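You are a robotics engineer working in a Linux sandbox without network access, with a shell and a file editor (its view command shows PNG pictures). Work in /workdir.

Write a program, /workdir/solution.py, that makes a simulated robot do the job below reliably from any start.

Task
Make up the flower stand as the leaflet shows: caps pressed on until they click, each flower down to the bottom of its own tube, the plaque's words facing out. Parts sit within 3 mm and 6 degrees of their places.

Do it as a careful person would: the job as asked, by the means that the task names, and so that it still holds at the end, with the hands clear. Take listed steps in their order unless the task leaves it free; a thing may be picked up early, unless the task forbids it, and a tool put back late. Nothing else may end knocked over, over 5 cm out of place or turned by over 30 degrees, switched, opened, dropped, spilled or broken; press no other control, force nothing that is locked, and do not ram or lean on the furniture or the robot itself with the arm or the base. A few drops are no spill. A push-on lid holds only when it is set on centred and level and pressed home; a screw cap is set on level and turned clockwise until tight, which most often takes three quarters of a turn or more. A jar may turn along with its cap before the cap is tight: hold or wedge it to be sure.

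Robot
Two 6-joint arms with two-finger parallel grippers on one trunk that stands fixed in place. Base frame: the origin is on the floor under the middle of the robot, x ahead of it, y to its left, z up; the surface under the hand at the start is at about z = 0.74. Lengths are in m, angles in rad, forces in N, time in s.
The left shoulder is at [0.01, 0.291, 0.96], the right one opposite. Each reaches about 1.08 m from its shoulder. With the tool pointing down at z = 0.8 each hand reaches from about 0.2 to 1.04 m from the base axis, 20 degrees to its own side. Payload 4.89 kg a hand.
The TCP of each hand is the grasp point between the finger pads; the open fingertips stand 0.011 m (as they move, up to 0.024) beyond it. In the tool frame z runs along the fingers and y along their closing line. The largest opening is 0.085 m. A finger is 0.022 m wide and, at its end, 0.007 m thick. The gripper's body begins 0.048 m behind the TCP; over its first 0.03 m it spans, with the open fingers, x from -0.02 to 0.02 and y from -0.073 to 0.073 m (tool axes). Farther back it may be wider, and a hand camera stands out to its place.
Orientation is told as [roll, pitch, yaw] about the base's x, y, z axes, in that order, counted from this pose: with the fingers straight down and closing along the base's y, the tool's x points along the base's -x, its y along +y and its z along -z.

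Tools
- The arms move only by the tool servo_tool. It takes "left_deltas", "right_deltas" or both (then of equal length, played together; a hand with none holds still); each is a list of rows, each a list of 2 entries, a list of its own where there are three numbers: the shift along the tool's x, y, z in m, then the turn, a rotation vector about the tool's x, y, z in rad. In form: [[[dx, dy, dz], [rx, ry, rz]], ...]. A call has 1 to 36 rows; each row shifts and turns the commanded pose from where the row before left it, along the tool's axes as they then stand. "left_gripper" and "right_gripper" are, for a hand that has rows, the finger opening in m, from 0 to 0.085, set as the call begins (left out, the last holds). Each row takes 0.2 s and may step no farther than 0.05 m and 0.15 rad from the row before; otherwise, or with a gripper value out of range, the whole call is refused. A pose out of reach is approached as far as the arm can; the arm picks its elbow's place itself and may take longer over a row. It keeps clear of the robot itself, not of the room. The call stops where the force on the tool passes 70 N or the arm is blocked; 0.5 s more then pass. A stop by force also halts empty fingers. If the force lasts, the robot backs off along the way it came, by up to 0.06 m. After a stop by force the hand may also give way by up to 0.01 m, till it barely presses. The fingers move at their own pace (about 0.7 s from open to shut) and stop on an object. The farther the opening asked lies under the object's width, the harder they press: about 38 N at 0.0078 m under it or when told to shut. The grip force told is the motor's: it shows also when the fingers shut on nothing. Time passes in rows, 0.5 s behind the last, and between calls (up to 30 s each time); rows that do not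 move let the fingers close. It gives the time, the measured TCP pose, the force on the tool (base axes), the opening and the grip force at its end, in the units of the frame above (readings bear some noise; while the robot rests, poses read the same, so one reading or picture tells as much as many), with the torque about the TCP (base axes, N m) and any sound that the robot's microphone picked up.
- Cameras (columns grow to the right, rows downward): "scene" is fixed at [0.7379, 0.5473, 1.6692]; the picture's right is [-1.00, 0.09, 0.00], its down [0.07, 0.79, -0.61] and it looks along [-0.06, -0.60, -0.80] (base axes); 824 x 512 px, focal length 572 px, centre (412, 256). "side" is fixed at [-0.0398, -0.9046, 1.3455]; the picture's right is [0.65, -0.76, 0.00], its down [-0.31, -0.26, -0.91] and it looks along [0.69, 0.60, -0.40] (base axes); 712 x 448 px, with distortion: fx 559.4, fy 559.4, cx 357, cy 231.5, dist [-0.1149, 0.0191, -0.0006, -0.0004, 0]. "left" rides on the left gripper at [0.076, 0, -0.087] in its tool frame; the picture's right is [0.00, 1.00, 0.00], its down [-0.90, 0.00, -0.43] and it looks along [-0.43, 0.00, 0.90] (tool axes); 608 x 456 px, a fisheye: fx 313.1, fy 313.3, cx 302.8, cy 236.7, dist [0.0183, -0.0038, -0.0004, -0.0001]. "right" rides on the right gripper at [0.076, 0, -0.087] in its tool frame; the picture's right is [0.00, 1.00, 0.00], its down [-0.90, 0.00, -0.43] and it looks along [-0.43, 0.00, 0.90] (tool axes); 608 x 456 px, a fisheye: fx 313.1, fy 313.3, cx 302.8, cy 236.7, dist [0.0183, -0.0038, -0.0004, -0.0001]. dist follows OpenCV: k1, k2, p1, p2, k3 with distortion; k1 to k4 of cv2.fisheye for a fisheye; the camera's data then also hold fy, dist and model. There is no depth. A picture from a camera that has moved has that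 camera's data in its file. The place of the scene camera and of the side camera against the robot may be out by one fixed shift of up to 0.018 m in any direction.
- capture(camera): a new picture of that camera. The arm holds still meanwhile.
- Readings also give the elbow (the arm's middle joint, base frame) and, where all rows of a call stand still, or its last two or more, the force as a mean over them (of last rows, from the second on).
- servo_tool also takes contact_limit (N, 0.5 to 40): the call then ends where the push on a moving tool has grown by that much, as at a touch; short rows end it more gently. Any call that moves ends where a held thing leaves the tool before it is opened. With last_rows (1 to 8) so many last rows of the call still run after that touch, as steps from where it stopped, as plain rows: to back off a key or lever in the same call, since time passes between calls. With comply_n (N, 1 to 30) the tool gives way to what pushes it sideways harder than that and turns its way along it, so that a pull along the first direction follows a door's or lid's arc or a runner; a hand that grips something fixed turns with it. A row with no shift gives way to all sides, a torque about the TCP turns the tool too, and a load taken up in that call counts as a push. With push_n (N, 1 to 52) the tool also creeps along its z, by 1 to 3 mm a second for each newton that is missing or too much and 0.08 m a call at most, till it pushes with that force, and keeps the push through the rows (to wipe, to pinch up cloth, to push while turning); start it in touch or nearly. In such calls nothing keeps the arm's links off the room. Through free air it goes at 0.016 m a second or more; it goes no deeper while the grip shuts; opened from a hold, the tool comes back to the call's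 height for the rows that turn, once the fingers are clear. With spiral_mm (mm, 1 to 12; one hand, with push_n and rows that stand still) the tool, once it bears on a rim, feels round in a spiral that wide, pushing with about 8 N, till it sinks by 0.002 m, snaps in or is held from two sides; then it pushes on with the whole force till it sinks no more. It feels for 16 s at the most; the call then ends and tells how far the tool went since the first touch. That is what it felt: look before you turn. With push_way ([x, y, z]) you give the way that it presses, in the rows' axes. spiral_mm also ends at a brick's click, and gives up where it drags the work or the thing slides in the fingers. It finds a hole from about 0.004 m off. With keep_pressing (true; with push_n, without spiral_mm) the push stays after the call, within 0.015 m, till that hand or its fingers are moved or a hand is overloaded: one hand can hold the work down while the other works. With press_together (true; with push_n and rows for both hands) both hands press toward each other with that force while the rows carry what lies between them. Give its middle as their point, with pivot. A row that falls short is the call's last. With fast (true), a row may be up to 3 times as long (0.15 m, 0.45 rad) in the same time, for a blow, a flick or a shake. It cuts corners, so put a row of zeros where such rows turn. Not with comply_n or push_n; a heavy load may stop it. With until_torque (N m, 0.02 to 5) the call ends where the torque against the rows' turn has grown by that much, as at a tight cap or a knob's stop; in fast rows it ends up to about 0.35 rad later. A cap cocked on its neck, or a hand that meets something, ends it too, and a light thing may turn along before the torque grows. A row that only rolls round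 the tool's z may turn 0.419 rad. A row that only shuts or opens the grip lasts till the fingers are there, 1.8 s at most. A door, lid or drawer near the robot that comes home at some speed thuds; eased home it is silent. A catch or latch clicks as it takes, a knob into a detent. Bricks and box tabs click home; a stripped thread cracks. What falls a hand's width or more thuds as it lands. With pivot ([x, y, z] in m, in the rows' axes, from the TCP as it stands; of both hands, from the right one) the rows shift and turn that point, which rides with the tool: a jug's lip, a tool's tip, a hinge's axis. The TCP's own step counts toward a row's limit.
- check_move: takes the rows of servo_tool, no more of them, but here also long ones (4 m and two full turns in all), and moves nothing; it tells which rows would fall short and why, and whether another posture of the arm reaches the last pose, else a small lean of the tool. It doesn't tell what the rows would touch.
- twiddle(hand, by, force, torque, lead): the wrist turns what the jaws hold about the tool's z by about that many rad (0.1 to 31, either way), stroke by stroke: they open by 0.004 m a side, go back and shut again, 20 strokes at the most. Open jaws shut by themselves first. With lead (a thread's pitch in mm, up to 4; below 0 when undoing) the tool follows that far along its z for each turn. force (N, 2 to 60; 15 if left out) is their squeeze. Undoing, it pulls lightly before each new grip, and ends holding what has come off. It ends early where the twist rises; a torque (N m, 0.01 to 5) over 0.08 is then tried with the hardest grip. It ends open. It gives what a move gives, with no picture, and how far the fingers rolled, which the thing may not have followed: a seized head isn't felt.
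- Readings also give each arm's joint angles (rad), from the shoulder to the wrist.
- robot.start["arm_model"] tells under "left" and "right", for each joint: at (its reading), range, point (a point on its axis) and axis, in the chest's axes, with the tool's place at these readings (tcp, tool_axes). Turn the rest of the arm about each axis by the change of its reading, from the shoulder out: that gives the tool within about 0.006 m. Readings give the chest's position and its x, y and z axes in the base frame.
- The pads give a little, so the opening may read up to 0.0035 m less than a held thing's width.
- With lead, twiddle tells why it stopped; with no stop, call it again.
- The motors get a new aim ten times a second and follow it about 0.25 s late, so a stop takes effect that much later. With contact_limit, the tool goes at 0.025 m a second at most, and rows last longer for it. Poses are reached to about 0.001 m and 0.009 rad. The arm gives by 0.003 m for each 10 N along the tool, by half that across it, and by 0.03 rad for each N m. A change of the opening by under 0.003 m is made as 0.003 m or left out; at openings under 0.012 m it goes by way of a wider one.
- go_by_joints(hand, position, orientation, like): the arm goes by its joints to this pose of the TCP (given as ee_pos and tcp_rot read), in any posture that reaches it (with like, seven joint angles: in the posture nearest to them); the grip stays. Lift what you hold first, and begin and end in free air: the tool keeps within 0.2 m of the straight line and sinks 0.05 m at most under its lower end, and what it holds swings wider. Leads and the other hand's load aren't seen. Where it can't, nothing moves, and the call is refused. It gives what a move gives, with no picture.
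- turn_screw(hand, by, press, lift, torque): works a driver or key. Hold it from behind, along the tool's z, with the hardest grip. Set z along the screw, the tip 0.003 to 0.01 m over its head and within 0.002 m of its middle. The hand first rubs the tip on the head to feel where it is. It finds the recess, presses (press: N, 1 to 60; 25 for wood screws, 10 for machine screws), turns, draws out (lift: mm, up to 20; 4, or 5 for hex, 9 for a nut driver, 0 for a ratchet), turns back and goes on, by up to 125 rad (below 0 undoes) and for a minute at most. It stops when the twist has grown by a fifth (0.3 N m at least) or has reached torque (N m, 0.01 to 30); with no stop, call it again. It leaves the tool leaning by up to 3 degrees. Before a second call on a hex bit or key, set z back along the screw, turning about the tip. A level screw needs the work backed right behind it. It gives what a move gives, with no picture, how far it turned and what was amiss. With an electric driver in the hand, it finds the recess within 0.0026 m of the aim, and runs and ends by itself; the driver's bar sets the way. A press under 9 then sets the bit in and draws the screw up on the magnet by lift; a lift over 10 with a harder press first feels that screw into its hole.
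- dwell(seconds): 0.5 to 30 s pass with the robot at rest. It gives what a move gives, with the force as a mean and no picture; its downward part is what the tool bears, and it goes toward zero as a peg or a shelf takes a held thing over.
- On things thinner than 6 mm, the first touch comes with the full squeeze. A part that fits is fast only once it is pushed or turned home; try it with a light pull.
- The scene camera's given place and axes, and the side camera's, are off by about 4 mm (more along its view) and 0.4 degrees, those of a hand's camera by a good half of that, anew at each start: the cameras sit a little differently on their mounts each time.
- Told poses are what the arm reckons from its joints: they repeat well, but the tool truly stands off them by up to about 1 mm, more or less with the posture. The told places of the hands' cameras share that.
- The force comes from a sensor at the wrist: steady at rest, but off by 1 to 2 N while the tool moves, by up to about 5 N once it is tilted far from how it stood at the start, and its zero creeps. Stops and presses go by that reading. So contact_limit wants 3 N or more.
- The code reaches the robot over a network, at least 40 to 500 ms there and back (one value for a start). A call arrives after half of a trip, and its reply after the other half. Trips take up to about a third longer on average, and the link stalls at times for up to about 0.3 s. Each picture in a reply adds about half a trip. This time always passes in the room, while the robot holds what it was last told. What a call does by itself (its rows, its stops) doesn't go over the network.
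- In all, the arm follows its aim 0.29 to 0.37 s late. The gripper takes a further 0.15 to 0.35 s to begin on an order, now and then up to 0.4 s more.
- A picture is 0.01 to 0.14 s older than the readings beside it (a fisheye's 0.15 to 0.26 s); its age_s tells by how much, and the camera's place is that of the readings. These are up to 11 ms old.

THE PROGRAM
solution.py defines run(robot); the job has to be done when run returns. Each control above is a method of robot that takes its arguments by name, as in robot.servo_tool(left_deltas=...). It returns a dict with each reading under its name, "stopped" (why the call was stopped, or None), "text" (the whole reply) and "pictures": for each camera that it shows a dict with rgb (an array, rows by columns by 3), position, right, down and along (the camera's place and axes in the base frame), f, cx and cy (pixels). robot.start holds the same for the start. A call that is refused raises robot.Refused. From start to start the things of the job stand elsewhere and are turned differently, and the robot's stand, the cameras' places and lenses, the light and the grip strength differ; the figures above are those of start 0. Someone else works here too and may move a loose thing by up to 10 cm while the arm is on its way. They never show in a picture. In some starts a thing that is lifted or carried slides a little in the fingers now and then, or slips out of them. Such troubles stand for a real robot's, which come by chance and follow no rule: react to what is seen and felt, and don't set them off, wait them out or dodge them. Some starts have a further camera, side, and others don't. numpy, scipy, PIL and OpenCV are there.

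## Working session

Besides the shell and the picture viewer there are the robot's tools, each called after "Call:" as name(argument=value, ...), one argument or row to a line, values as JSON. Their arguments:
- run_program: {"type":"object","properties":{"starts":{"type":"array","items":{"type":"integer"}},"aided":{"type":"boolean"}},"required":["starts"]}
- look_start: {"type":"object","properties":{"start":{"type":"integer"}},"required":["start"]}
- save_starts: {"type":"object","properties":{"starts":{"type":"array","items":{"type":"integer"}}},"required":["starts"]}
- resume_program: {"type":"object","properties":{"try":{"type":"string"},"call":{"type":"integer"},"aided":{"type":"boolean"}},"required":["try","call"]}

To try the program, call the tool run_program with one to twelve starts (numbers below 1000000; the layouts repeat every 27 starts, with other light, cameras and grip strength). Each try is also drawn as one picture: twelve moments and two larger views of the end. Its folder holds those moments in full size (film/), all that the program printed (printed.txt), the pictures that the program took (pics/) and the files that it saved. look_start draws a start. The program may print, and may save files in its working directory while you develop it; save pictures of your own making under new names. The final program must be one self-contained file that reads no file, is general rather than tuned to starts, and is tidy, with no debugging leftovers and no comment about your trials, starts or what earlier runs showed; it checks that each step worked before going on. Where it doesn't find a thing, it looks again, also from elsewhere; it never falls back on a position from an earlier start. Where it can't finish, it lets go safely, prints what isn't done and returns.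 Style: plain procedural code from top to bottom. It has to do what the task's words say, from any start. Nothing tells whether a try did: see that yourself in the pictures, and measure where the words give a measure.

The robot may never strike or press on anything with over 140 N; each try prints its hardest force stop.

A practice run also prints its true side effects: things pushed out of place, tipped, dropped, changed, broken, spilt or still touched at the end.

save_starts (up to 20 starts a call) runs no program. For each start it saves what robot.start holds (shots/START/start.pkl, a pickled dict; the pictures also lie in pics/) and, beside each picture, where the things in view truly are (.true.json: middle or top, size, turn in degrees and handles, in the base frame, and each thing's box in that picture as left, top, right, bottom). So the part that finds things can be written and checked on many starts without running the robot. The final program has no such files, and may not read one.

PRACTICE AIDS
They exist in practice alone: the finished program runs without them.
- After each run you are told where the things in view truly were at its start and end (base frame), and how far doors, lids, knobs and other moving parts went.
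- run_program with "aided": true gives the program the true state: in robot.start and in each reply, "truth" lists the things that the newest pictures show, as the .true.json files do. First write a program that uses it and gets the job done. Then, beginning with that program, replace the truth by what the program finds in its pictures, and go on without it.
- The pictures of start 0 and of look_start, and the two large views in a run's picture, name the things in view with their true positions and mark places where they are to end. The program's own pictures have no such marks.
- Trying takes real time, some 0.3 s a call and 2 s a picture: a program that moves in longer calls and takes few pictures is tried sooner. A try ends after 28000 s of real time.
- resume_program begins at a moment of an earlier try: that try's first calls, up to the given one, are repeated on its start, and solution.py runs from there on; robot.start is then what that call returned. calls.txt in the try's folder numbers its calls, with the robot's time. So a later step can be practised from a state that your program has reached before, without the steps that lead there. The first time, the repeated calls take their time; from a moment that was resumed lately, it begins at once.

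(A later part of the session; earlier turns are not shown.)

```bash
cd /workdir && wc -l src/*.py dev/*.py && cat dev/build.sh && cat dev/debug.py
```

```text
   191 src/a_geometry.py
    92 src/b_models.py
   216 src/c_camera.py
   196 src/d_survey.py
   278 src/e_motion.py
   107 src/f_stock.py
   154 src/g_plan.py
   391 src/h_handle.py
    26 dev/base.py
    36 dev/cal1.py
    44 dev/cam.py
    32 dev/col1.py
    17 dev/col2.py
    38 dev/col3.py
    32 dev/collect.py
    49 dev/debug.py
    80 dev/exp1.py
    15 dev/exp2.py
    19 dev/exp3.py
    34 dev/exp4.py
    32 dev/exp5.py
    49 dev/fit.py
    28 dev/helpers.py
   119 dev/kin.py
    21 dev/m1.py
    15 dev/mont.py
    50 dev/off.py
     7 dev/t1.py
    38 dev/t2.py
    19 dev/t3.py
    11 dev/t4.py
  2436 total
# sh dev/build.sh [final | RUN CALL]
cd /workdir; cat src/*.py > solution.py
[ "$1" = final ] || cat dev/debug.py >> solution.py
[ -n "$2" ] && echo "_RESUME = ('$1', $2)" >> solution.py
python -m pyflakes solution.py 2>/dev/null; python -c "import solution" ; rm -rf __pycache__


# ---- development only
import pickle, traceback, copy, builtins, glob as _glob, time as _time
_LOG = dict(views=[], fits=[], lines=[], snaps={}, calls=0)
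_make_view, _fit, _run, _print, _fill, _prepare = make_view, fit, run, builtins.print, fill, prepare
_RESUME = None
def print(*a):
    _LOG['lines'].append(' '.join(str(x) for x in a).replace('np.float64', ''))
def make_view(hand, picture, tool, solids):
    v = _make_view(hand, picture, tool, solids); v['id'] = len(_LOG['views'])
    _LOG['views'].append(dict(hand=hand, cam={k: x for k, x in picture.items() if k != 'rgb'}, tool=tool, solids=solids, tints=copy.deepcopy(S['tints'][hand][:12]), line=len(_LOG['lines'])))
    return v
def fit(kind, guess, views, sigma, rough=(), fine=(3, 2, 1.5), solids=()):
    T, s = _fit(kind, guess, views, sigma, rough, fine, solids)
    _LOG['fits'].append(dict(kind=kind, guess=guess, T=T, support=s, views=[(v['id'], v['tool']) for v in views], sigma=sigma, rough=rough, fine=fine, solids=solids, mount=dict(S['mount']), line=len(_LOG['lines'])))
    return T, s
def _snap():
    d = {k: v for k, v in S.items() if k not in ('robot', 'obstacles', 'votes', 'empty', 'seen', 'reading', 'views')}
    d = copy.deepcopy(d); d['reading'] = {k: v for k, v in S['reading'].items() if k != 'pictures'}
    d['empty'] = np.packbits(S['empty']); d['seen'] = np.packbits(S['seen'] > 1)
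    return d
def fill(slot, *a):
    n = _LOG['calls']; _LOG['snaps'][n] = _snap()
    print('FILL', slot, SLOTS[slot][0], 'call', n, 't', round(S['reading']['time']))
    return _fill(slot, *a)
class _Counted:
    def __init__(s, robot): s.r = robot; s.start = robot.start; s.Refused = robot.Refused
    def __getattr__(s, name):
        def call(**k):
            _LOG['calls'] += 1
            return getattr(s.r, name)(**k)
        return call
def prepare(robot):
    if not _RESUME:
        return _prepare(robot)
    d = pickle.load(open(_glob.glob('/workdir/runs/' + _RESUME[0] + '*/log.pkl')[0], 'rb'))['snaps'][_RESUME[1]]
    S.update(d); n = np.prod(CELLS); _LOG['calls'] = _RESUME[1]
    S.update(robot=robot, empty=np.unpackbits(d['empty'])[:n].reshape(CELLS) > 0, seen=np.unpackbits(d['seen'])[:n].reshape(CELLS) * 2, votes={c: np.zeros(CELLS, np.float32) for c in VOTED})
    gather_obstacles()
def run(robot):
    try:
        _run(_Counted(robot))
    except Exception:
        print('CRASH', traceback.format_exc()[-900:])
    _LOG['state'] = _snap()
    pickle.dump(_LOG, open('log.pkl', 'wb'))
    open('log.txt', 'w').write('\n'.join('%d %s' % x for x in enumerate(_LOG['lines'])) + '\n')
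    _print('placed', sum(t['slot'] is not None for t in S['things']), 'cpu', round(_time.process_time()), '|', ' | '.join(l[:200] for l in _LOG['lines'] if l.startswith(('TROUBLE', 'CRASH', 'Not ', 'no click')))[:700])
```

```bash
cd /workdir && cat src/a_geometry.py src/b_models.py src/c_camera.py
```

```text
"""Makes up the flower stand: posts, plaque, top rail, tubes, caps and flowers."""
import itertools
import math

import cv2
import numpy as np
from scipy import ndimage
from scipy.spatial import cKDTree
from scipy.spatial.transform import Rotation

HANDS = ('left', 'right')
OTHER = {'left': 'right', 'right': 'left'}
SIDE = {'left': 1.0, 'right': -1.0}
TABLE = 0.74
WIDE = 0.085
EX, EY, UP = np.eye(3)
DOWNWARD = np.diag([-1.0, 1.0, -1.0, 1.0])
S = {}


class Trouble(Exception):
    """A step did not work; it may be tried again."""


# ------------------------------------------------------------------ geometry

def shift(x=0.0, y=0.0, z=0.0):
    T = np.eye(4)
    T[:3, 3] = x, y, z
    return T


def turn(x=0.0, y=0.0, z=0.0):
    T = np.eye(4)
    T[:3, :3] = cv2.Rodrigues(np.array([x, y, z], float))[0]
    return T


def small(v):
    return shift(*v[:3]) @ turn(*v[3:])


def inv(T):
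    out = np.eye(4)
    out[:3, :3] = T[:3, :3].T
    out[:3, 3] = -T[:3, :3].T @ T[:3, 3]
    return out


def apply(T, points):
    return np.asarray(points) @ T[:3, :3].T + T[:3, 3]


def rotvec(T):
    return Rotation.from_matrix(T[:3, :3]).as_rotvec()


def norm(v):
    return np.linalg.norm(v, axis=-1)


def unit(v):
    v = np.asarray(v, float)
    return v / (norm(v)[..., None] + 1e-12)


def wrap(a):
    return (a + np.pi) % (2 * np.pi) - np.pi


def angle(a, b):
    return math.atan2(norm(np.cross(a, b)), np.dot(a, b))


def swing(a, b):
    """The least turn that brings direction a to direction b."""
    return turn(*unit(np.cross(a, b)) * angle(a, b))


def frame(origin, z, y):
    """The pose at origin with its z along z and its y as near to y as may be."""
    z = unit(z)
    x = np.cross(y, z)
    x = unit(x if norm(x) > 1e-6 else np.cross(np.roll(y, 1), z))
    T = shift(*origin)
    T[:3, :3] = np.column_stack([x, np.cross(z, x), z])
    return T


def placed(T, origin):
    return shift(*(origin - T[:3, 3])) @ T


def at_height(T, z):
    return shift(z=z - T[2, 3]) @ T


def apart(A, B):
    """Distance and angle between two poses."""
    return norm(A[:3, 3] - B[:3, 3]), norm(rotvec(inv(A) @ B))


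def tool_pose(p, yaw=0.0, lean=0.0):
    """Tool pose at p. With lean > 0 the fingers point that far towards the heading yaw."""
    return shift(*p) @ turn(z=yaw) @ turn(y=-lean) @ DOWNWARD


def box(centre, size):
    return np.array([np.subtract(centre, np.divide(size, 2)), np.add(centre, np.divide(size, 2))])


def box_distance(points, boxes):
    """Signed distance from each point to the nearest box."""
    d = np.abs(points[:, None] - boxes.mean(1)) - (boxes[:, 1] - boxes[:, 0]) / 2
    return (norm(np.maximum(d, 0)) + np.minimum(d.max(2), 0)).min(1)


def box_points(boxes, pitch, skin=True):
    """A lattice of points on the boxes' surfaces, or throughout them."""
    out = []
    for low, high in boxes:
        axes = [np.linspace(a, b, math.ceil((b - a) / pitch) + 1) for a, b in zip(low, high)]
        p = np.stack(np.meshgrid(*axes), -1).reshape(-1, 3)
        out.append(p[((p == low) | (p == high)).any(1)] if skin else p)
    return np.vstack(out)


def hidden(eye, points, solids):
    """Which points lie behind one of the solids, each a pose with its boxes."""
    out = np.zeros(len(points), bool)
    for T, boxes in solids:
        start = apply(inv(T), eye)
        way = apply(inv(T), points) - start
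        t = (boxes - start)[None] / (way[:, None, None] + 1e-12)
        enter, leave = t.min(2).max(2), t.max(2).min(2)
        out |= ((enter < leave) & (enter < 1) & (leave > 0)).any(1)
    return out


# ------------------------------------------------------------------ the robot's shape

def fingertip(opening):
    """How far the fingertips stand beyond the TCP."""
    return math.sqrt(0.0575 ** 2 - (opening / 2 - 0.0055) ** 2) - 0.033


def hand_boxes(opening):
    """Boxes round the fingers, the gripper's body and its camera, in the tool frame."""
    h, t = opening / 2, fingertip(opening)
    finger = np.array([[(-0.011, h, t - 0.012), (0.011, h + 0.009, t)],
                       [(-0.011, h, t - 0.038), (0.011, h + 0.016, t - 0.012)],
                       [(-0.0135, h + 0.002, t - 0.05), (0.0135, h + 0.031, t - 0.036)],
                       [(-0.0195, h / 2, t - 0.072), (0.0195, h / 2 + 0.048, t - 0.048)]])
    body = np.array([[(-0.02, -0.07, -0.11), (0.02, 0.07, -0.05)],
                     [(-0.038, -0.04, -0.16), (0.038, 0.04, -0.075)],
                     [(0.04, -0.025, -0.13), (0.108, 0.025, -0.072)]])
    return np.vstack([finger, np.sort(finger * (1, -1, 1), axis=1), body])


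def arm_solution(hand, T):
    """Joint angles, spare reach and the corners of the arm's links at a tool pose."""
    side, z = SIDE[hand], T[:3, 2]
    root = np.array([0.06, 0.42 * side, 0.96])
    w = T[:3, 3] - 0.242 * z - root
    heading = math.atan2(w[1], w[0]) + side * math.asin(0.134 / max(math.hypot(w[0], w[1]), 0.14))
    u = np.array([math.cos(heading), math.sin(heading), 0.0])
    n = np.array([-u[1], u[0], 0.0])
    a = unit([-z[2] * n[1], z[2] * n[0], z[0] * n[1] - z[1] * n[0]])
    wrist = w - 0.1 * a
    r, h = wrist @ u, wrist[2]
    elbow = math.acos(min(1.0, max(-1.0, (r * r + h * h - 0.425 ** 2 - 0.392 ** 2) / (2 * 0.425 * 0.392))))
    shoulder = math.atan2(r, h) - math.atan2(0.392 * math.sin(elbow), 0.425 + 0.392 * math.cos(elbow))
    pitch = shoulder + elbow + math.atan2(a[2], a @ u)
    bend = math.acos(min(1.0, max(-1.0, side * (z @ n))))
    roll = math.atan2(a @ T[:3, 1], -a @ T[:3, 0])
    middle = 0.425 * (math.sin(shoulder) * u + math.cos(shoulder) * UP)
    links = root + np.array([w + 0.09 * z, w, wrist, r * u + h * UP, middle, middle - 0.134 * side * n, -0.134 * side * n])
    return np.array([heading, shoulder, elbow, pitch, bend, roll]), 0.817 - math.hypot(r, h), links


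def ease(hand, T):
    """How well the arm reaches a pose: 1 for easily, 0 or less for not at all."""
    (heading, shoulder, elbow, pitch, bend, roll), spare, _ = arm_solution(hand, T)
    return min(1.0, (spare - 0.012) / 0.06, (2.6 - elbow) / 0.3, (pitch + 1.0) / 0.3, (bend - 0.35) / 0.3,
               (2.79 - bend) / 0.3, (2.95 - abs(roll)) / 0.2, (SIDE[hand] * heading + 1.25) / 0.2)


def arm_points(hand, T):
    """Points along the middle of the arm's links, from the wrist to the shoulder."""
    links = arm_solution(hand, T)[2]
    return np.vstack([np.linspace(a, b, n) for a, b, n in zip(links, links[1:], (3, 4, 4, 10, 3, 8))])


# ------------------------------------------------------------------ the parts' shapes
# A row of edges holds a point, the edge's direction and the normals of the two faces that meet there.

def line_edges(a, b, n1, n2, pitch):
    count = max(2, round(norm(b - a) / pitch))
    share = np.linspace(0.0, 1.0, count) * 0.9 + 0.05 if count > 4 else np.linspace(0.25, 0.75, count)
    return np.hstack([a + share[:, None] * (b - a), np.tile(np.r_[unit(b - a), n1, n2], (count, 1))])


def box_edges(corners, pitch=0.004):
    centre, half, out = corners.mean(0), np.diag(corners[1] - corners[0]) / 2, []
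    for k, s, t in itertools.product(range(3), (-1, 1), (-1, 1)):
        a, b = s * half[k - 1], t * half[k - 2]
        out.append(line_edges(centre + a + b - half[k], centre + a + b + half[k], unit(a), unit(b), pitch))
    return np.vstack(out)


def rim_edges(centre, radius, facing, outward, count=24):
    a = (np.arange(count) + 0.5) * 2 * np.pi / count
    radial = np.stack([np.cos(a), np.sin(a), 0 * a], 1)
    return np.hstack([centre + radius * radial, np.cross(UP, radial), np.tile(facing * UP, (count, 1)), outward * radial])


def slot_edges(centre, size, facing):
    half, out = np.diag([size[0], size[1], 0.0]) / 2, []
    for k, s in itertools.product((0, 1), (-1, 1)):
        middle = centre + s * half[k]
        out.append(line_edges(middle - half[1 - k], middle + half[1 - k], facing * UP, -s * unit(half[k]), 0.004))
    return np.vstack(out)


def hole_edges(y, z, facing):
    """The row of four round holes between two mortises that base and rail share."""
    return np.vstack([rim_edges((x, y, z), 0.0135, facing, -1) for x in SOCKETS]
                     + [slot_edges((x, y, z), (0.0112, 0.0312), facing) for x in MORTISES])


def shape(colour, boxes, edges=(), holes=(), barrel=None, flips=()):
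    """A part's model. A barrel is (radius, low end, high end) round z; flips are the turns that leave it alike."""
    boxes = np.array(boxes)
    edges = np.vstack([np.zeros((0, 12)), *edges] + ([] if barrel else [box_edges(b) for b in boxes]))
    holes = np.vstack([np.zeros((0, 12)), *holes])
    skin = box_points(boxes, 0.012 if colour == 'paper' else 0.005)
    alike = [np.eye(4)] + [turn(*np.pi * axis) for axis in flips]
    if barrel:
        skin[:, :2] *= 1.12 * np.abs(skin[:, :2]).max(1, keepdims=True) / (norm(skin[:, :2])[:, None] + 1e-9)
        alike = [turn(z=a) for a in np.arange(24) * np.pi / 12]
    return dict(colour=colour, boxes=boxes, edges=edges, holes=holes, barrel=barrel, skin=skin, alike=alike)


def flower_shape(stem, neck, length, width):
    """Stem, calyx and head. The origin is the stem's tip; z runs up the stem."""
    boxes = [box((0, 0, (low + high) / 2), (size, size, high - low))
             for low, high, size in ((0, stem, 0.005), (stem, neck, 0.011), (neck, length, 0.9 * width))]
    return shape('stem', boxes, [rim_edges((0, 0, 0), 0.0027, -1, 1, 8)], barrel=(0.0027, 0.0, stem))


SOCKETS = (-0.093, -0.031, 0.031, 0.093)
MORTISES = (-0.137, 0.137)
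ROW, SLOT = 0.008, -0.030
FLOWERS = {'rose': (0.138, 0.148, 0.184, 0.045), 'daisy': (0.175, 0.183, 0.196, 0.052),
           'gerbera': (0.142, 0.148, 0.159, 0.055), 'carnation': (0.163, 0.18, 0.219, 0.051)}
SHAPES = {
    'base': shape('slate', [box((0, 0, -0.012), (0.32, 0.084, 0.024))],
                  holes=[hole_edges(ROW, 0, 1), slot_edges((0, SLOT, 0), (0.0712, 0.0042), 1)]),
    'rail': shape('walnut', [box((0, 0, 0), (0.31, 0.048, 0.012))],
                  holes=[hole_edges(0, 0.006, 1), hole_edges(0, -0.006, -1)], flips=(EX, EY, UP)),
    'post': shape('walnut', [box((0, 0, 0), (0.018, 0.048, 0.0514)), box((0, 0, 0), (0.01, 0.03, 0.0794))], flips=(EX, EY, UP)),
    'plaque': shape('warm', [box((0, 0, 0), (0.07, 0.003, 0.052))]),
    'holder': shape('warm', [box((0, 0, 0), (0.07, 0.003, 0.052)), box((0, 0, -0.022), (0.1, 0.04, 0.02))]),
    'block': shape('warm', [box((0, 0, -0.022), (0.1, 0.04, 0.02))]),
    'leaflet': shape('paper', [box((0, 0.002, 0), (0.42, 0.004, 0.314))]),
    'tube': shape('glass', [box((0, 0, 0), (0.022, 0.022, 0.115))], [rim_edges((0, 0, 0.0575), 0.0125, 1, 1)],
                  barrel=(0.0125, -0.045, 0.0575)),
    'cap': shape('rubber', [box((0, 0, 0), (0.028, 0.028, 0.014))],
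                 [rim_edges((0, 0, z), 0.0155, np.sign(z), 1, 36) for z in (-0.007, 0.007)],
                 [rim_edges((0, 0, 0.007), 0.006, 1, -1, 12)], barrel=(0.0155, -0.007, 0.007)),
    **{name: flower_shape(*sizes) for name, sizes in FLOWERS.items()}}

# The slots in the order of work: the part, where its origin ends in the base's frame, and how far it goes in.
HOLE_DEPTH, TUBE_TOP, FLOWER_DEPTH = 0.016, 0.099, 0.1155
SLOTS = ([('post', (x, ROW, 0.0257), 0.0148) for x in MORTISES]
         + [('plaque', (0, SLOT, 0.026 - HOLE_DEPTH), HOLE_DEPTH), ('rail', (0, ROW, 0.0574), 0.0148)]
         + [('tube', (x, ROW, TUBE_TOP - 0.0575), 0.0634 + HOLE_DEPTH) for x in SOCKETS]
         + [('cap', (x, ROW, TUBE_TOP - 0.002), 0.009) for x in SOCKETS]
         + sorted([(name, (x, ROW, TUBE_TOP + 0.005 - FLOWER_DEPTH), FLOWER_DEPTH) for name, x in zip(FLOWERS, SOCKETS)],
                  key=lambda entry: FLOWERS[entry[0]][2]))

# A stem is taken by stages, which keeps the squeeze light; shut jaws would crush it.
STEM_GRIP = (0.0115, 0.0075, 0.004)


# ------------------------------------------------------------------ pictures

MOUNT = frame((0.0757, 0, -0.0875), (-0.43, 0, 0.9028), -EX)

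# Colours by their difference from the table's: hue in degrees, strength, and the log of brightness.
COLOURS = {'table': ((-181, 181), (0.0, 0.06), (-1.2, 9)),
           'paper': ((-155, -100), (0.045, 0.115), (-0.05, 9)),
           'slate': ((-150, -108), (0.145, 0.28), (-2.5, 0.2)),
           'grey': ((-165, -95), (0.0, 0.28), (-1.2, 9)),
           'walnut': ((-20, 54), (0.07, 0.55), (-2.2, -0.2)),
           'warm': ((35, 80), (0.06, 0.55), (-0.9, 9)),
           'glass': ((72, 165), (0.06, 0.33), (-0.7, 0.3)),
           'rubber': ((145, 170), (0.55, 9), (-2.2, 9)),
           'stem': ((104, 134), (0.17, 0.9), (-1.6, 0.1)),
           'rose': ((30, 62), (0.55, 9), (-2.2, 9)),
           'daisy': ((-64, -40), (0.18, 0.58), (-2.2, 9)),
           'gerbera': ((-34, 2), (0.25, 9), (-2.2, 9)),
           'carnation': ((84, 103), (0.35, 9), (-2.2, 9)),
           'usable': ((-181, 181), (0.0, 99), (-99, 99))}
BIT = {name: 1 << k for k, name in enumerate(COLOURS)}


def camera_pose(view):
    return view['tool'] @ S['mount'][view['hand']] @ MOUNT


def project(view, points):
    """Pixels of base-frame points in a fisheye view."""
    x, y, z = np.moveaxis(apply(inv(camera_pose(view)).astype(points.dtype), points), -1, 0)
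    f, fy, cx, cy, k = view['lens']
    r = np.sqrt(x * x + y * y) + 1e-9
    t = np.arctan2(r, z)
    q = np.minimum(t * t, 2.5)
    s = t * (1 + q * (k[0] + q * (k[1] + q * (k[2] + q * k[3])))) / r
    return np.stack([cx + f * x * s, cy + fy * y * s], -1)


def sample(image, uv, smooth=True):
    """The image's values at pixels; zero outside."""
    flat = uv.reshape(-1, 2).astype(np.float32)
    grid = np.pad(flat, ((0, 512 - len(flat) % 512), (0, 0))).reshape(-1, 512, 2)
    out = cv2.remap(image, grid, None, cv2.INTER_LINEAR if smooth else cv2.INTER_NEAREST)
    return out.reshape((-1,) + image.shape[2:])[:len(flat)].reshape(uv.shape[:-1] + image.shape[2:])


def shows(view, colour, points):
    return sample(view['colours'], project(view, points), False) & BIT[colour] > 0


def coarse_rays(view):
    """The directions of every fourth pixel in the base frame, and their angles off the camera's axis."""
    f, fy, cx, cy, k = view['lens']
    rows, columns = view['rgb'].shape[:2]
    x, y = np.meshgrid((np.arange(1.5, columns, 4) - cx) / f, (np.arange(1.5, rows, 4) - cy) / fy)
    r = t = np.hypot(x, y) + 1e-9
    for _ in range(4):
        t = r / np.polyval([*k[::-1], 1], t * t)
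    return np.stack([x / r * np.sin(t), y / r * np.sin(t), np.cos(t)], -1) @ camera_pose(view)[:3, :3].T, t


def table_colour(view, logs, on_table):
    """The log colour of the table in this view: the commonest colour there, near what it was before."""
    values = logs[on_table]
    tint = values[:, [0, 2]] - values[:, [1]]
    known = S['tints'][view['hand']]
    centre = np.median(known, 0) if known else np.median(values, 0)
    for radius in (0.04, 0.025):
        near = norm(tint - (centre[[0, 2]] - centre[1])) < radius
        if near.sum() < 300:
            return centre
        centre = np.median(values[near], 0)
    known.append(centre)
    return centre


def make_view(hand, picture, tool, solids):
    """A picture with its pose and each pixel's colours. The solids are the robot's parts that may hide things."""
    rgb = np.asarray(picture['rgb'])
    view = dict(hand=hand, tool=tool, rgb=rgb,
                lens=(picture['f'], picture['fy'], picture['cx'], picture['cy'], [float(k) for k in picture['dist']]))
    rays, off_axis = coarse_rays(view)
    eye = camera_pose(view)[:3, 3]
    covered = hidden(eye, eye + rays.reshape(-1, 3), solids).reshape(off_axis.shape)
    free = cv2.erode(np.uint8(~covered & (off_axis < 1.08)), np.ones((3, 3))) > 0
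    logs = np.log(cv2.GaussianBlur(rgb.astype(np.float32), (0, 0), 0.7) + 2)
    floor = eye + rays * ((TABLE - eye[2]) / np.minimum(rays[..., 2:], -1e-3))
    on_table = free & (np.abs(floor[..., 0] - 0.6) < 0.3) & (np.abs(floor[..., 1]) < 0.6)
    view['table'] = table_colour(view, logs[2::4, 2::4], on_table)
    view['light'] = (rgb / np.exp(view['table'])).astype(np.float32) ** 2.2
    red, green, blue = np.moveaxis(logs - view['table'].astype(np.float32), -1, 0)
    measures = np.degrees(np.arctan2(green - blue, red - green)), np.hypot(green - blue, red - green), green
    view['colours'] = np.zeros(rgb.shape[:2], np.uint16)
    for name, bounds in COLOURS.items():
        inside = np.logical_and.reduce([(m >= low) & (m < high) for m, (low, high) in zip(measures, bounds)])
        view['colours'] |= inside * np.uint16(BIT[name])
    view['colours'] *= cv2.resize(np.uint8(free), rgb.shape[1::-1], interpolation=cv2.INTER_NEAREST)
    return view


def colour_mask(view, colour):
    return np.uint8(view['colours'] & BIT[colour] > 0)


# ------------------------------------------------------------------ fitting a shape to pictures

def outline(model, eye, with_holes):
    """The edges that show from an eye point, all in the part's frame, and which of them bound the part."""
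    edges, holes = model['edges'], model['holes']
    rows = [edges, holes[(np.sum(holes[:, 6:9] * unit(eye - holes[:, :3]), 1) > 0.2) & with_holes]]
    if model['barrel']:
        radius, low, high = model['barrel']
        towards = unit(eye * (1, 1, 0))
        lean = min(radius / (norm(eye[:2]) + 1e-9), 1.0)
        for s in (-1, 1):
            n = lean * towards + s * math.sqrt(1 - lean * lean) * np.cross(UP, towards)
            rows.append(line_edges(radius * n + low * UP, radius * n + high * UP, unit(n + towards), unit(n - towards), 0.004))
    rows = np.vstack(rows)
    sight = unit(eye - rows[:, :3])
    first, second = np.sum(rows[:, 6:9] * sight, 1) > 0, np.sum(rows[:, 9:] * sight, 1) > 0
    keep = (first | second) & (norm(np.cross(rows[:, 3:6], sight)) > 0.25)
    if not model['barrel']:
        keep &= ~hidden(eye, rows[:, :3], [(np.eye(4), model['boxes'] + [[2e-4], [-2e-4]])])
    return rows[keep], (first != second)[keep]


def find_edges(view, model, T, reach, by_colour, solids):
    """Looks across each edge of the posed model for the picture's edge.

    Gives rows of: the model's point, the way across, the offset found along it, a pixel's size there (zero if
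    no edge was found) and whether the edge bounds the part.
    """
    eye = camera_pose(view)[:3, 3]
    rows, bounding = outline(model, apply(inv(T), eye), not by_colour)
    points, along, outward = apply(T, rows[:, :3]), rows[:, 3:6] @ T[:3, :3].T, (rows[:, 6:9] + rows[:, 9:]) @ T[:3, :3].T
    uv = project(view, points)
    keep = (sample(colour_mask(view, 'usable'), uv, False) > 0) & ~hidden(eye, points, solids) & (bounding | (not by_colour))
    keep &= (uv.min(1) > reach + 3) & ((view['rgb'].shape[1::-1] - uv).min(1) > reach + 3)
    points, along, outward, uv, bounding = points[keep], along[keep], outward[keep], uv[keep], bounding[keep]
    if not len(points):
        return np.zeros((0, 9))
    across = unit(np.cross(along, points - eye))
    across *= np.where(np.sum(across * outward, 1) < 0, -1, 1)[:, None]
    step = project(view, points + 1e-4 * across) - uv
    pixel = 1e-4 / norm(step)
    s = np.arange(-reach - 2, reach + 2.1, 1 / 3)
    spots = (uv[:, None, None] + s[:, None, None] * unit(step)[:, None, None]
             + np.array([-1.2, 0, 1.2])[:, None] * unit(project(view, points + 1e-4 * along) - uv)[:, None, None])
    if by_colour:
        profile = sample(colour_mask(view, model['colour']) * 255, spots).mean(2) / 255
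        slope, least = -3 * ndimage.gaussian_filter1d(profile, 4, axis=1, order=1), 0.15
    else:
        light = sample(view['light'], spots).mean(2)
        profile = light / (2.2 * (light.mean((1, 2), keepdims=True) + 0.01) ** 0.55)
        profile = profile @ np.array([[1 / 3, 2, 0], [1 / 3, -2, -2], [1 / 3, 0, 2]])
        slope, least = 3 * norm(ndimage.gaussian_filter1d(profile, 2.5, axis=1, order=1)), 0.018
    left, middle, right, s = slope[:, 4:-6], slope[:, 5:-5], slope[:, 6:-4], s[5:-5]
    peaks = (middle > least) & (middle >= left) & (middle > right) & (middle > 0.3 * middle.max(1, keepdims=True))
    best = np.argmax(peaks * np.sqrt(np.abs(middle)) * np.exp(-(s / reach) ** 2), 1)
    left, middle, right, found = (a[np.arange(len(best)), best] for a in (left, middle, right, peaks))
    offset = s[best] + (left - right) / np.minimum(left - 2 * middle + right, -1e-9) / 6
    return np.column_stack([points, across, offset * found * pixel, pixel * found, bounding])


def lever(T, rows):
    """How the edges move across themselves as the pose T shifts and turns along its own axes."""
    across = rows[:, 3:6] @ T[:3, :3]
    return np.hstack([across, np.cross(apply(inv(T), rows[:, :3]), across)])


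def solve(J, rows, drift, sigma, reach):
    """The step that best explains the edges' offsets, heeding outliers little and the guess by its sigma."""
    found = rows[:, 7] > 0
    J, offsets = J[found] / rows[found, 7:8], rows[found, 6] / rows[found, 7]
    step, sigma = np.zeros(len(sigma)), np.asarray(sigma)
    for scale in np.geomspace(reach, reach / 4, 6):
        weight = 1 / (1 + ((offsets - J @ step) / scale) ** 2) ** 2 / max(1.0, reach / 3) ** 2
        step = np.linalg.solve(J.T @ (J * weight[:, None]) + np.diag(sigma ** -2.0), J.T @ (weight * offsets) - drift / sigma ** 2)
    return step


def fit(kind, guess, views, sigma, rough=(), fine=(3, 2, 1.5), solids=()):
    """Fits a part's pose to the views, first by its colour and then by the pictures' edges.

    Gives the pose and the share of the part's outline that the pictures bear out.
    """
    model, T = SHAPES[kind], guess
    for by_colour, reach in [(True, r) for r in rough] + [(False, r) for r in fine]:
        rows = np.vstack([find_edges(view, model, T, reach, by_colour, solids) for view in views])
        drift = inv(guess) @ T
        T = T @ small(solve(lever(T, rows), rows, np.r_[drift[:3, 3], rotvec(drift)], sigma, reach))
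    rows = rows[rows[:, 8] > 0]
    return T, np.sum(np.abs(rows[:, 6]) < 0.7 * reach * rows[:, 7]) / (len(rows) + 5)


def calibrate(views, base):
    """Finds how the cameras sit on the hands from views of the base, and the base's pose with it."""
    sigma = np.r_[[0.05, 0.05, 0.0005, 0.001, 0.001, 0.5], np.tile([0.002] * 3 + [0.004] * 3 + [0.001] * 3, 2)]
    total, slack = np.zeros(len(sigma)), {hand: np.zeros(3) for hand in HANDS}
    for reach in (8, 6, 4, 3, 2, 1.5):
        J, found = [], []
        for view in views:
            rows = find_edges(view, SHAPES['base'], shift(*slack[view['hand']]) @ base, reach, False, ())
            first = 6 + 9 * HANDS.index(view['hand'])
            J.append(np.zeros((len(rows), len(sigma))))
            J[-1][:, :6] = lever(base, rows)
            J[-1][:, first:first + 9] = np.hstack([-lever(view['tool'] @ S['mount'][view['hand']] @ MOUNT, rows), rows[:, 3:6]])
            found.append(rows)
        step = solve(np.vstack(J), np.vstack(found), total, sigma, reach)
        total += step
        base = base @ small(step[:6])
        for hand, change in zip(HANDS, step[6:].reshape(2, 9)):
            S['mount'][hand] = S['mount'][hand] @ MOUNT @ small(change[:6]) @ inv(MOUNT)
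            slack[hand] += change[6:]
    return base
```

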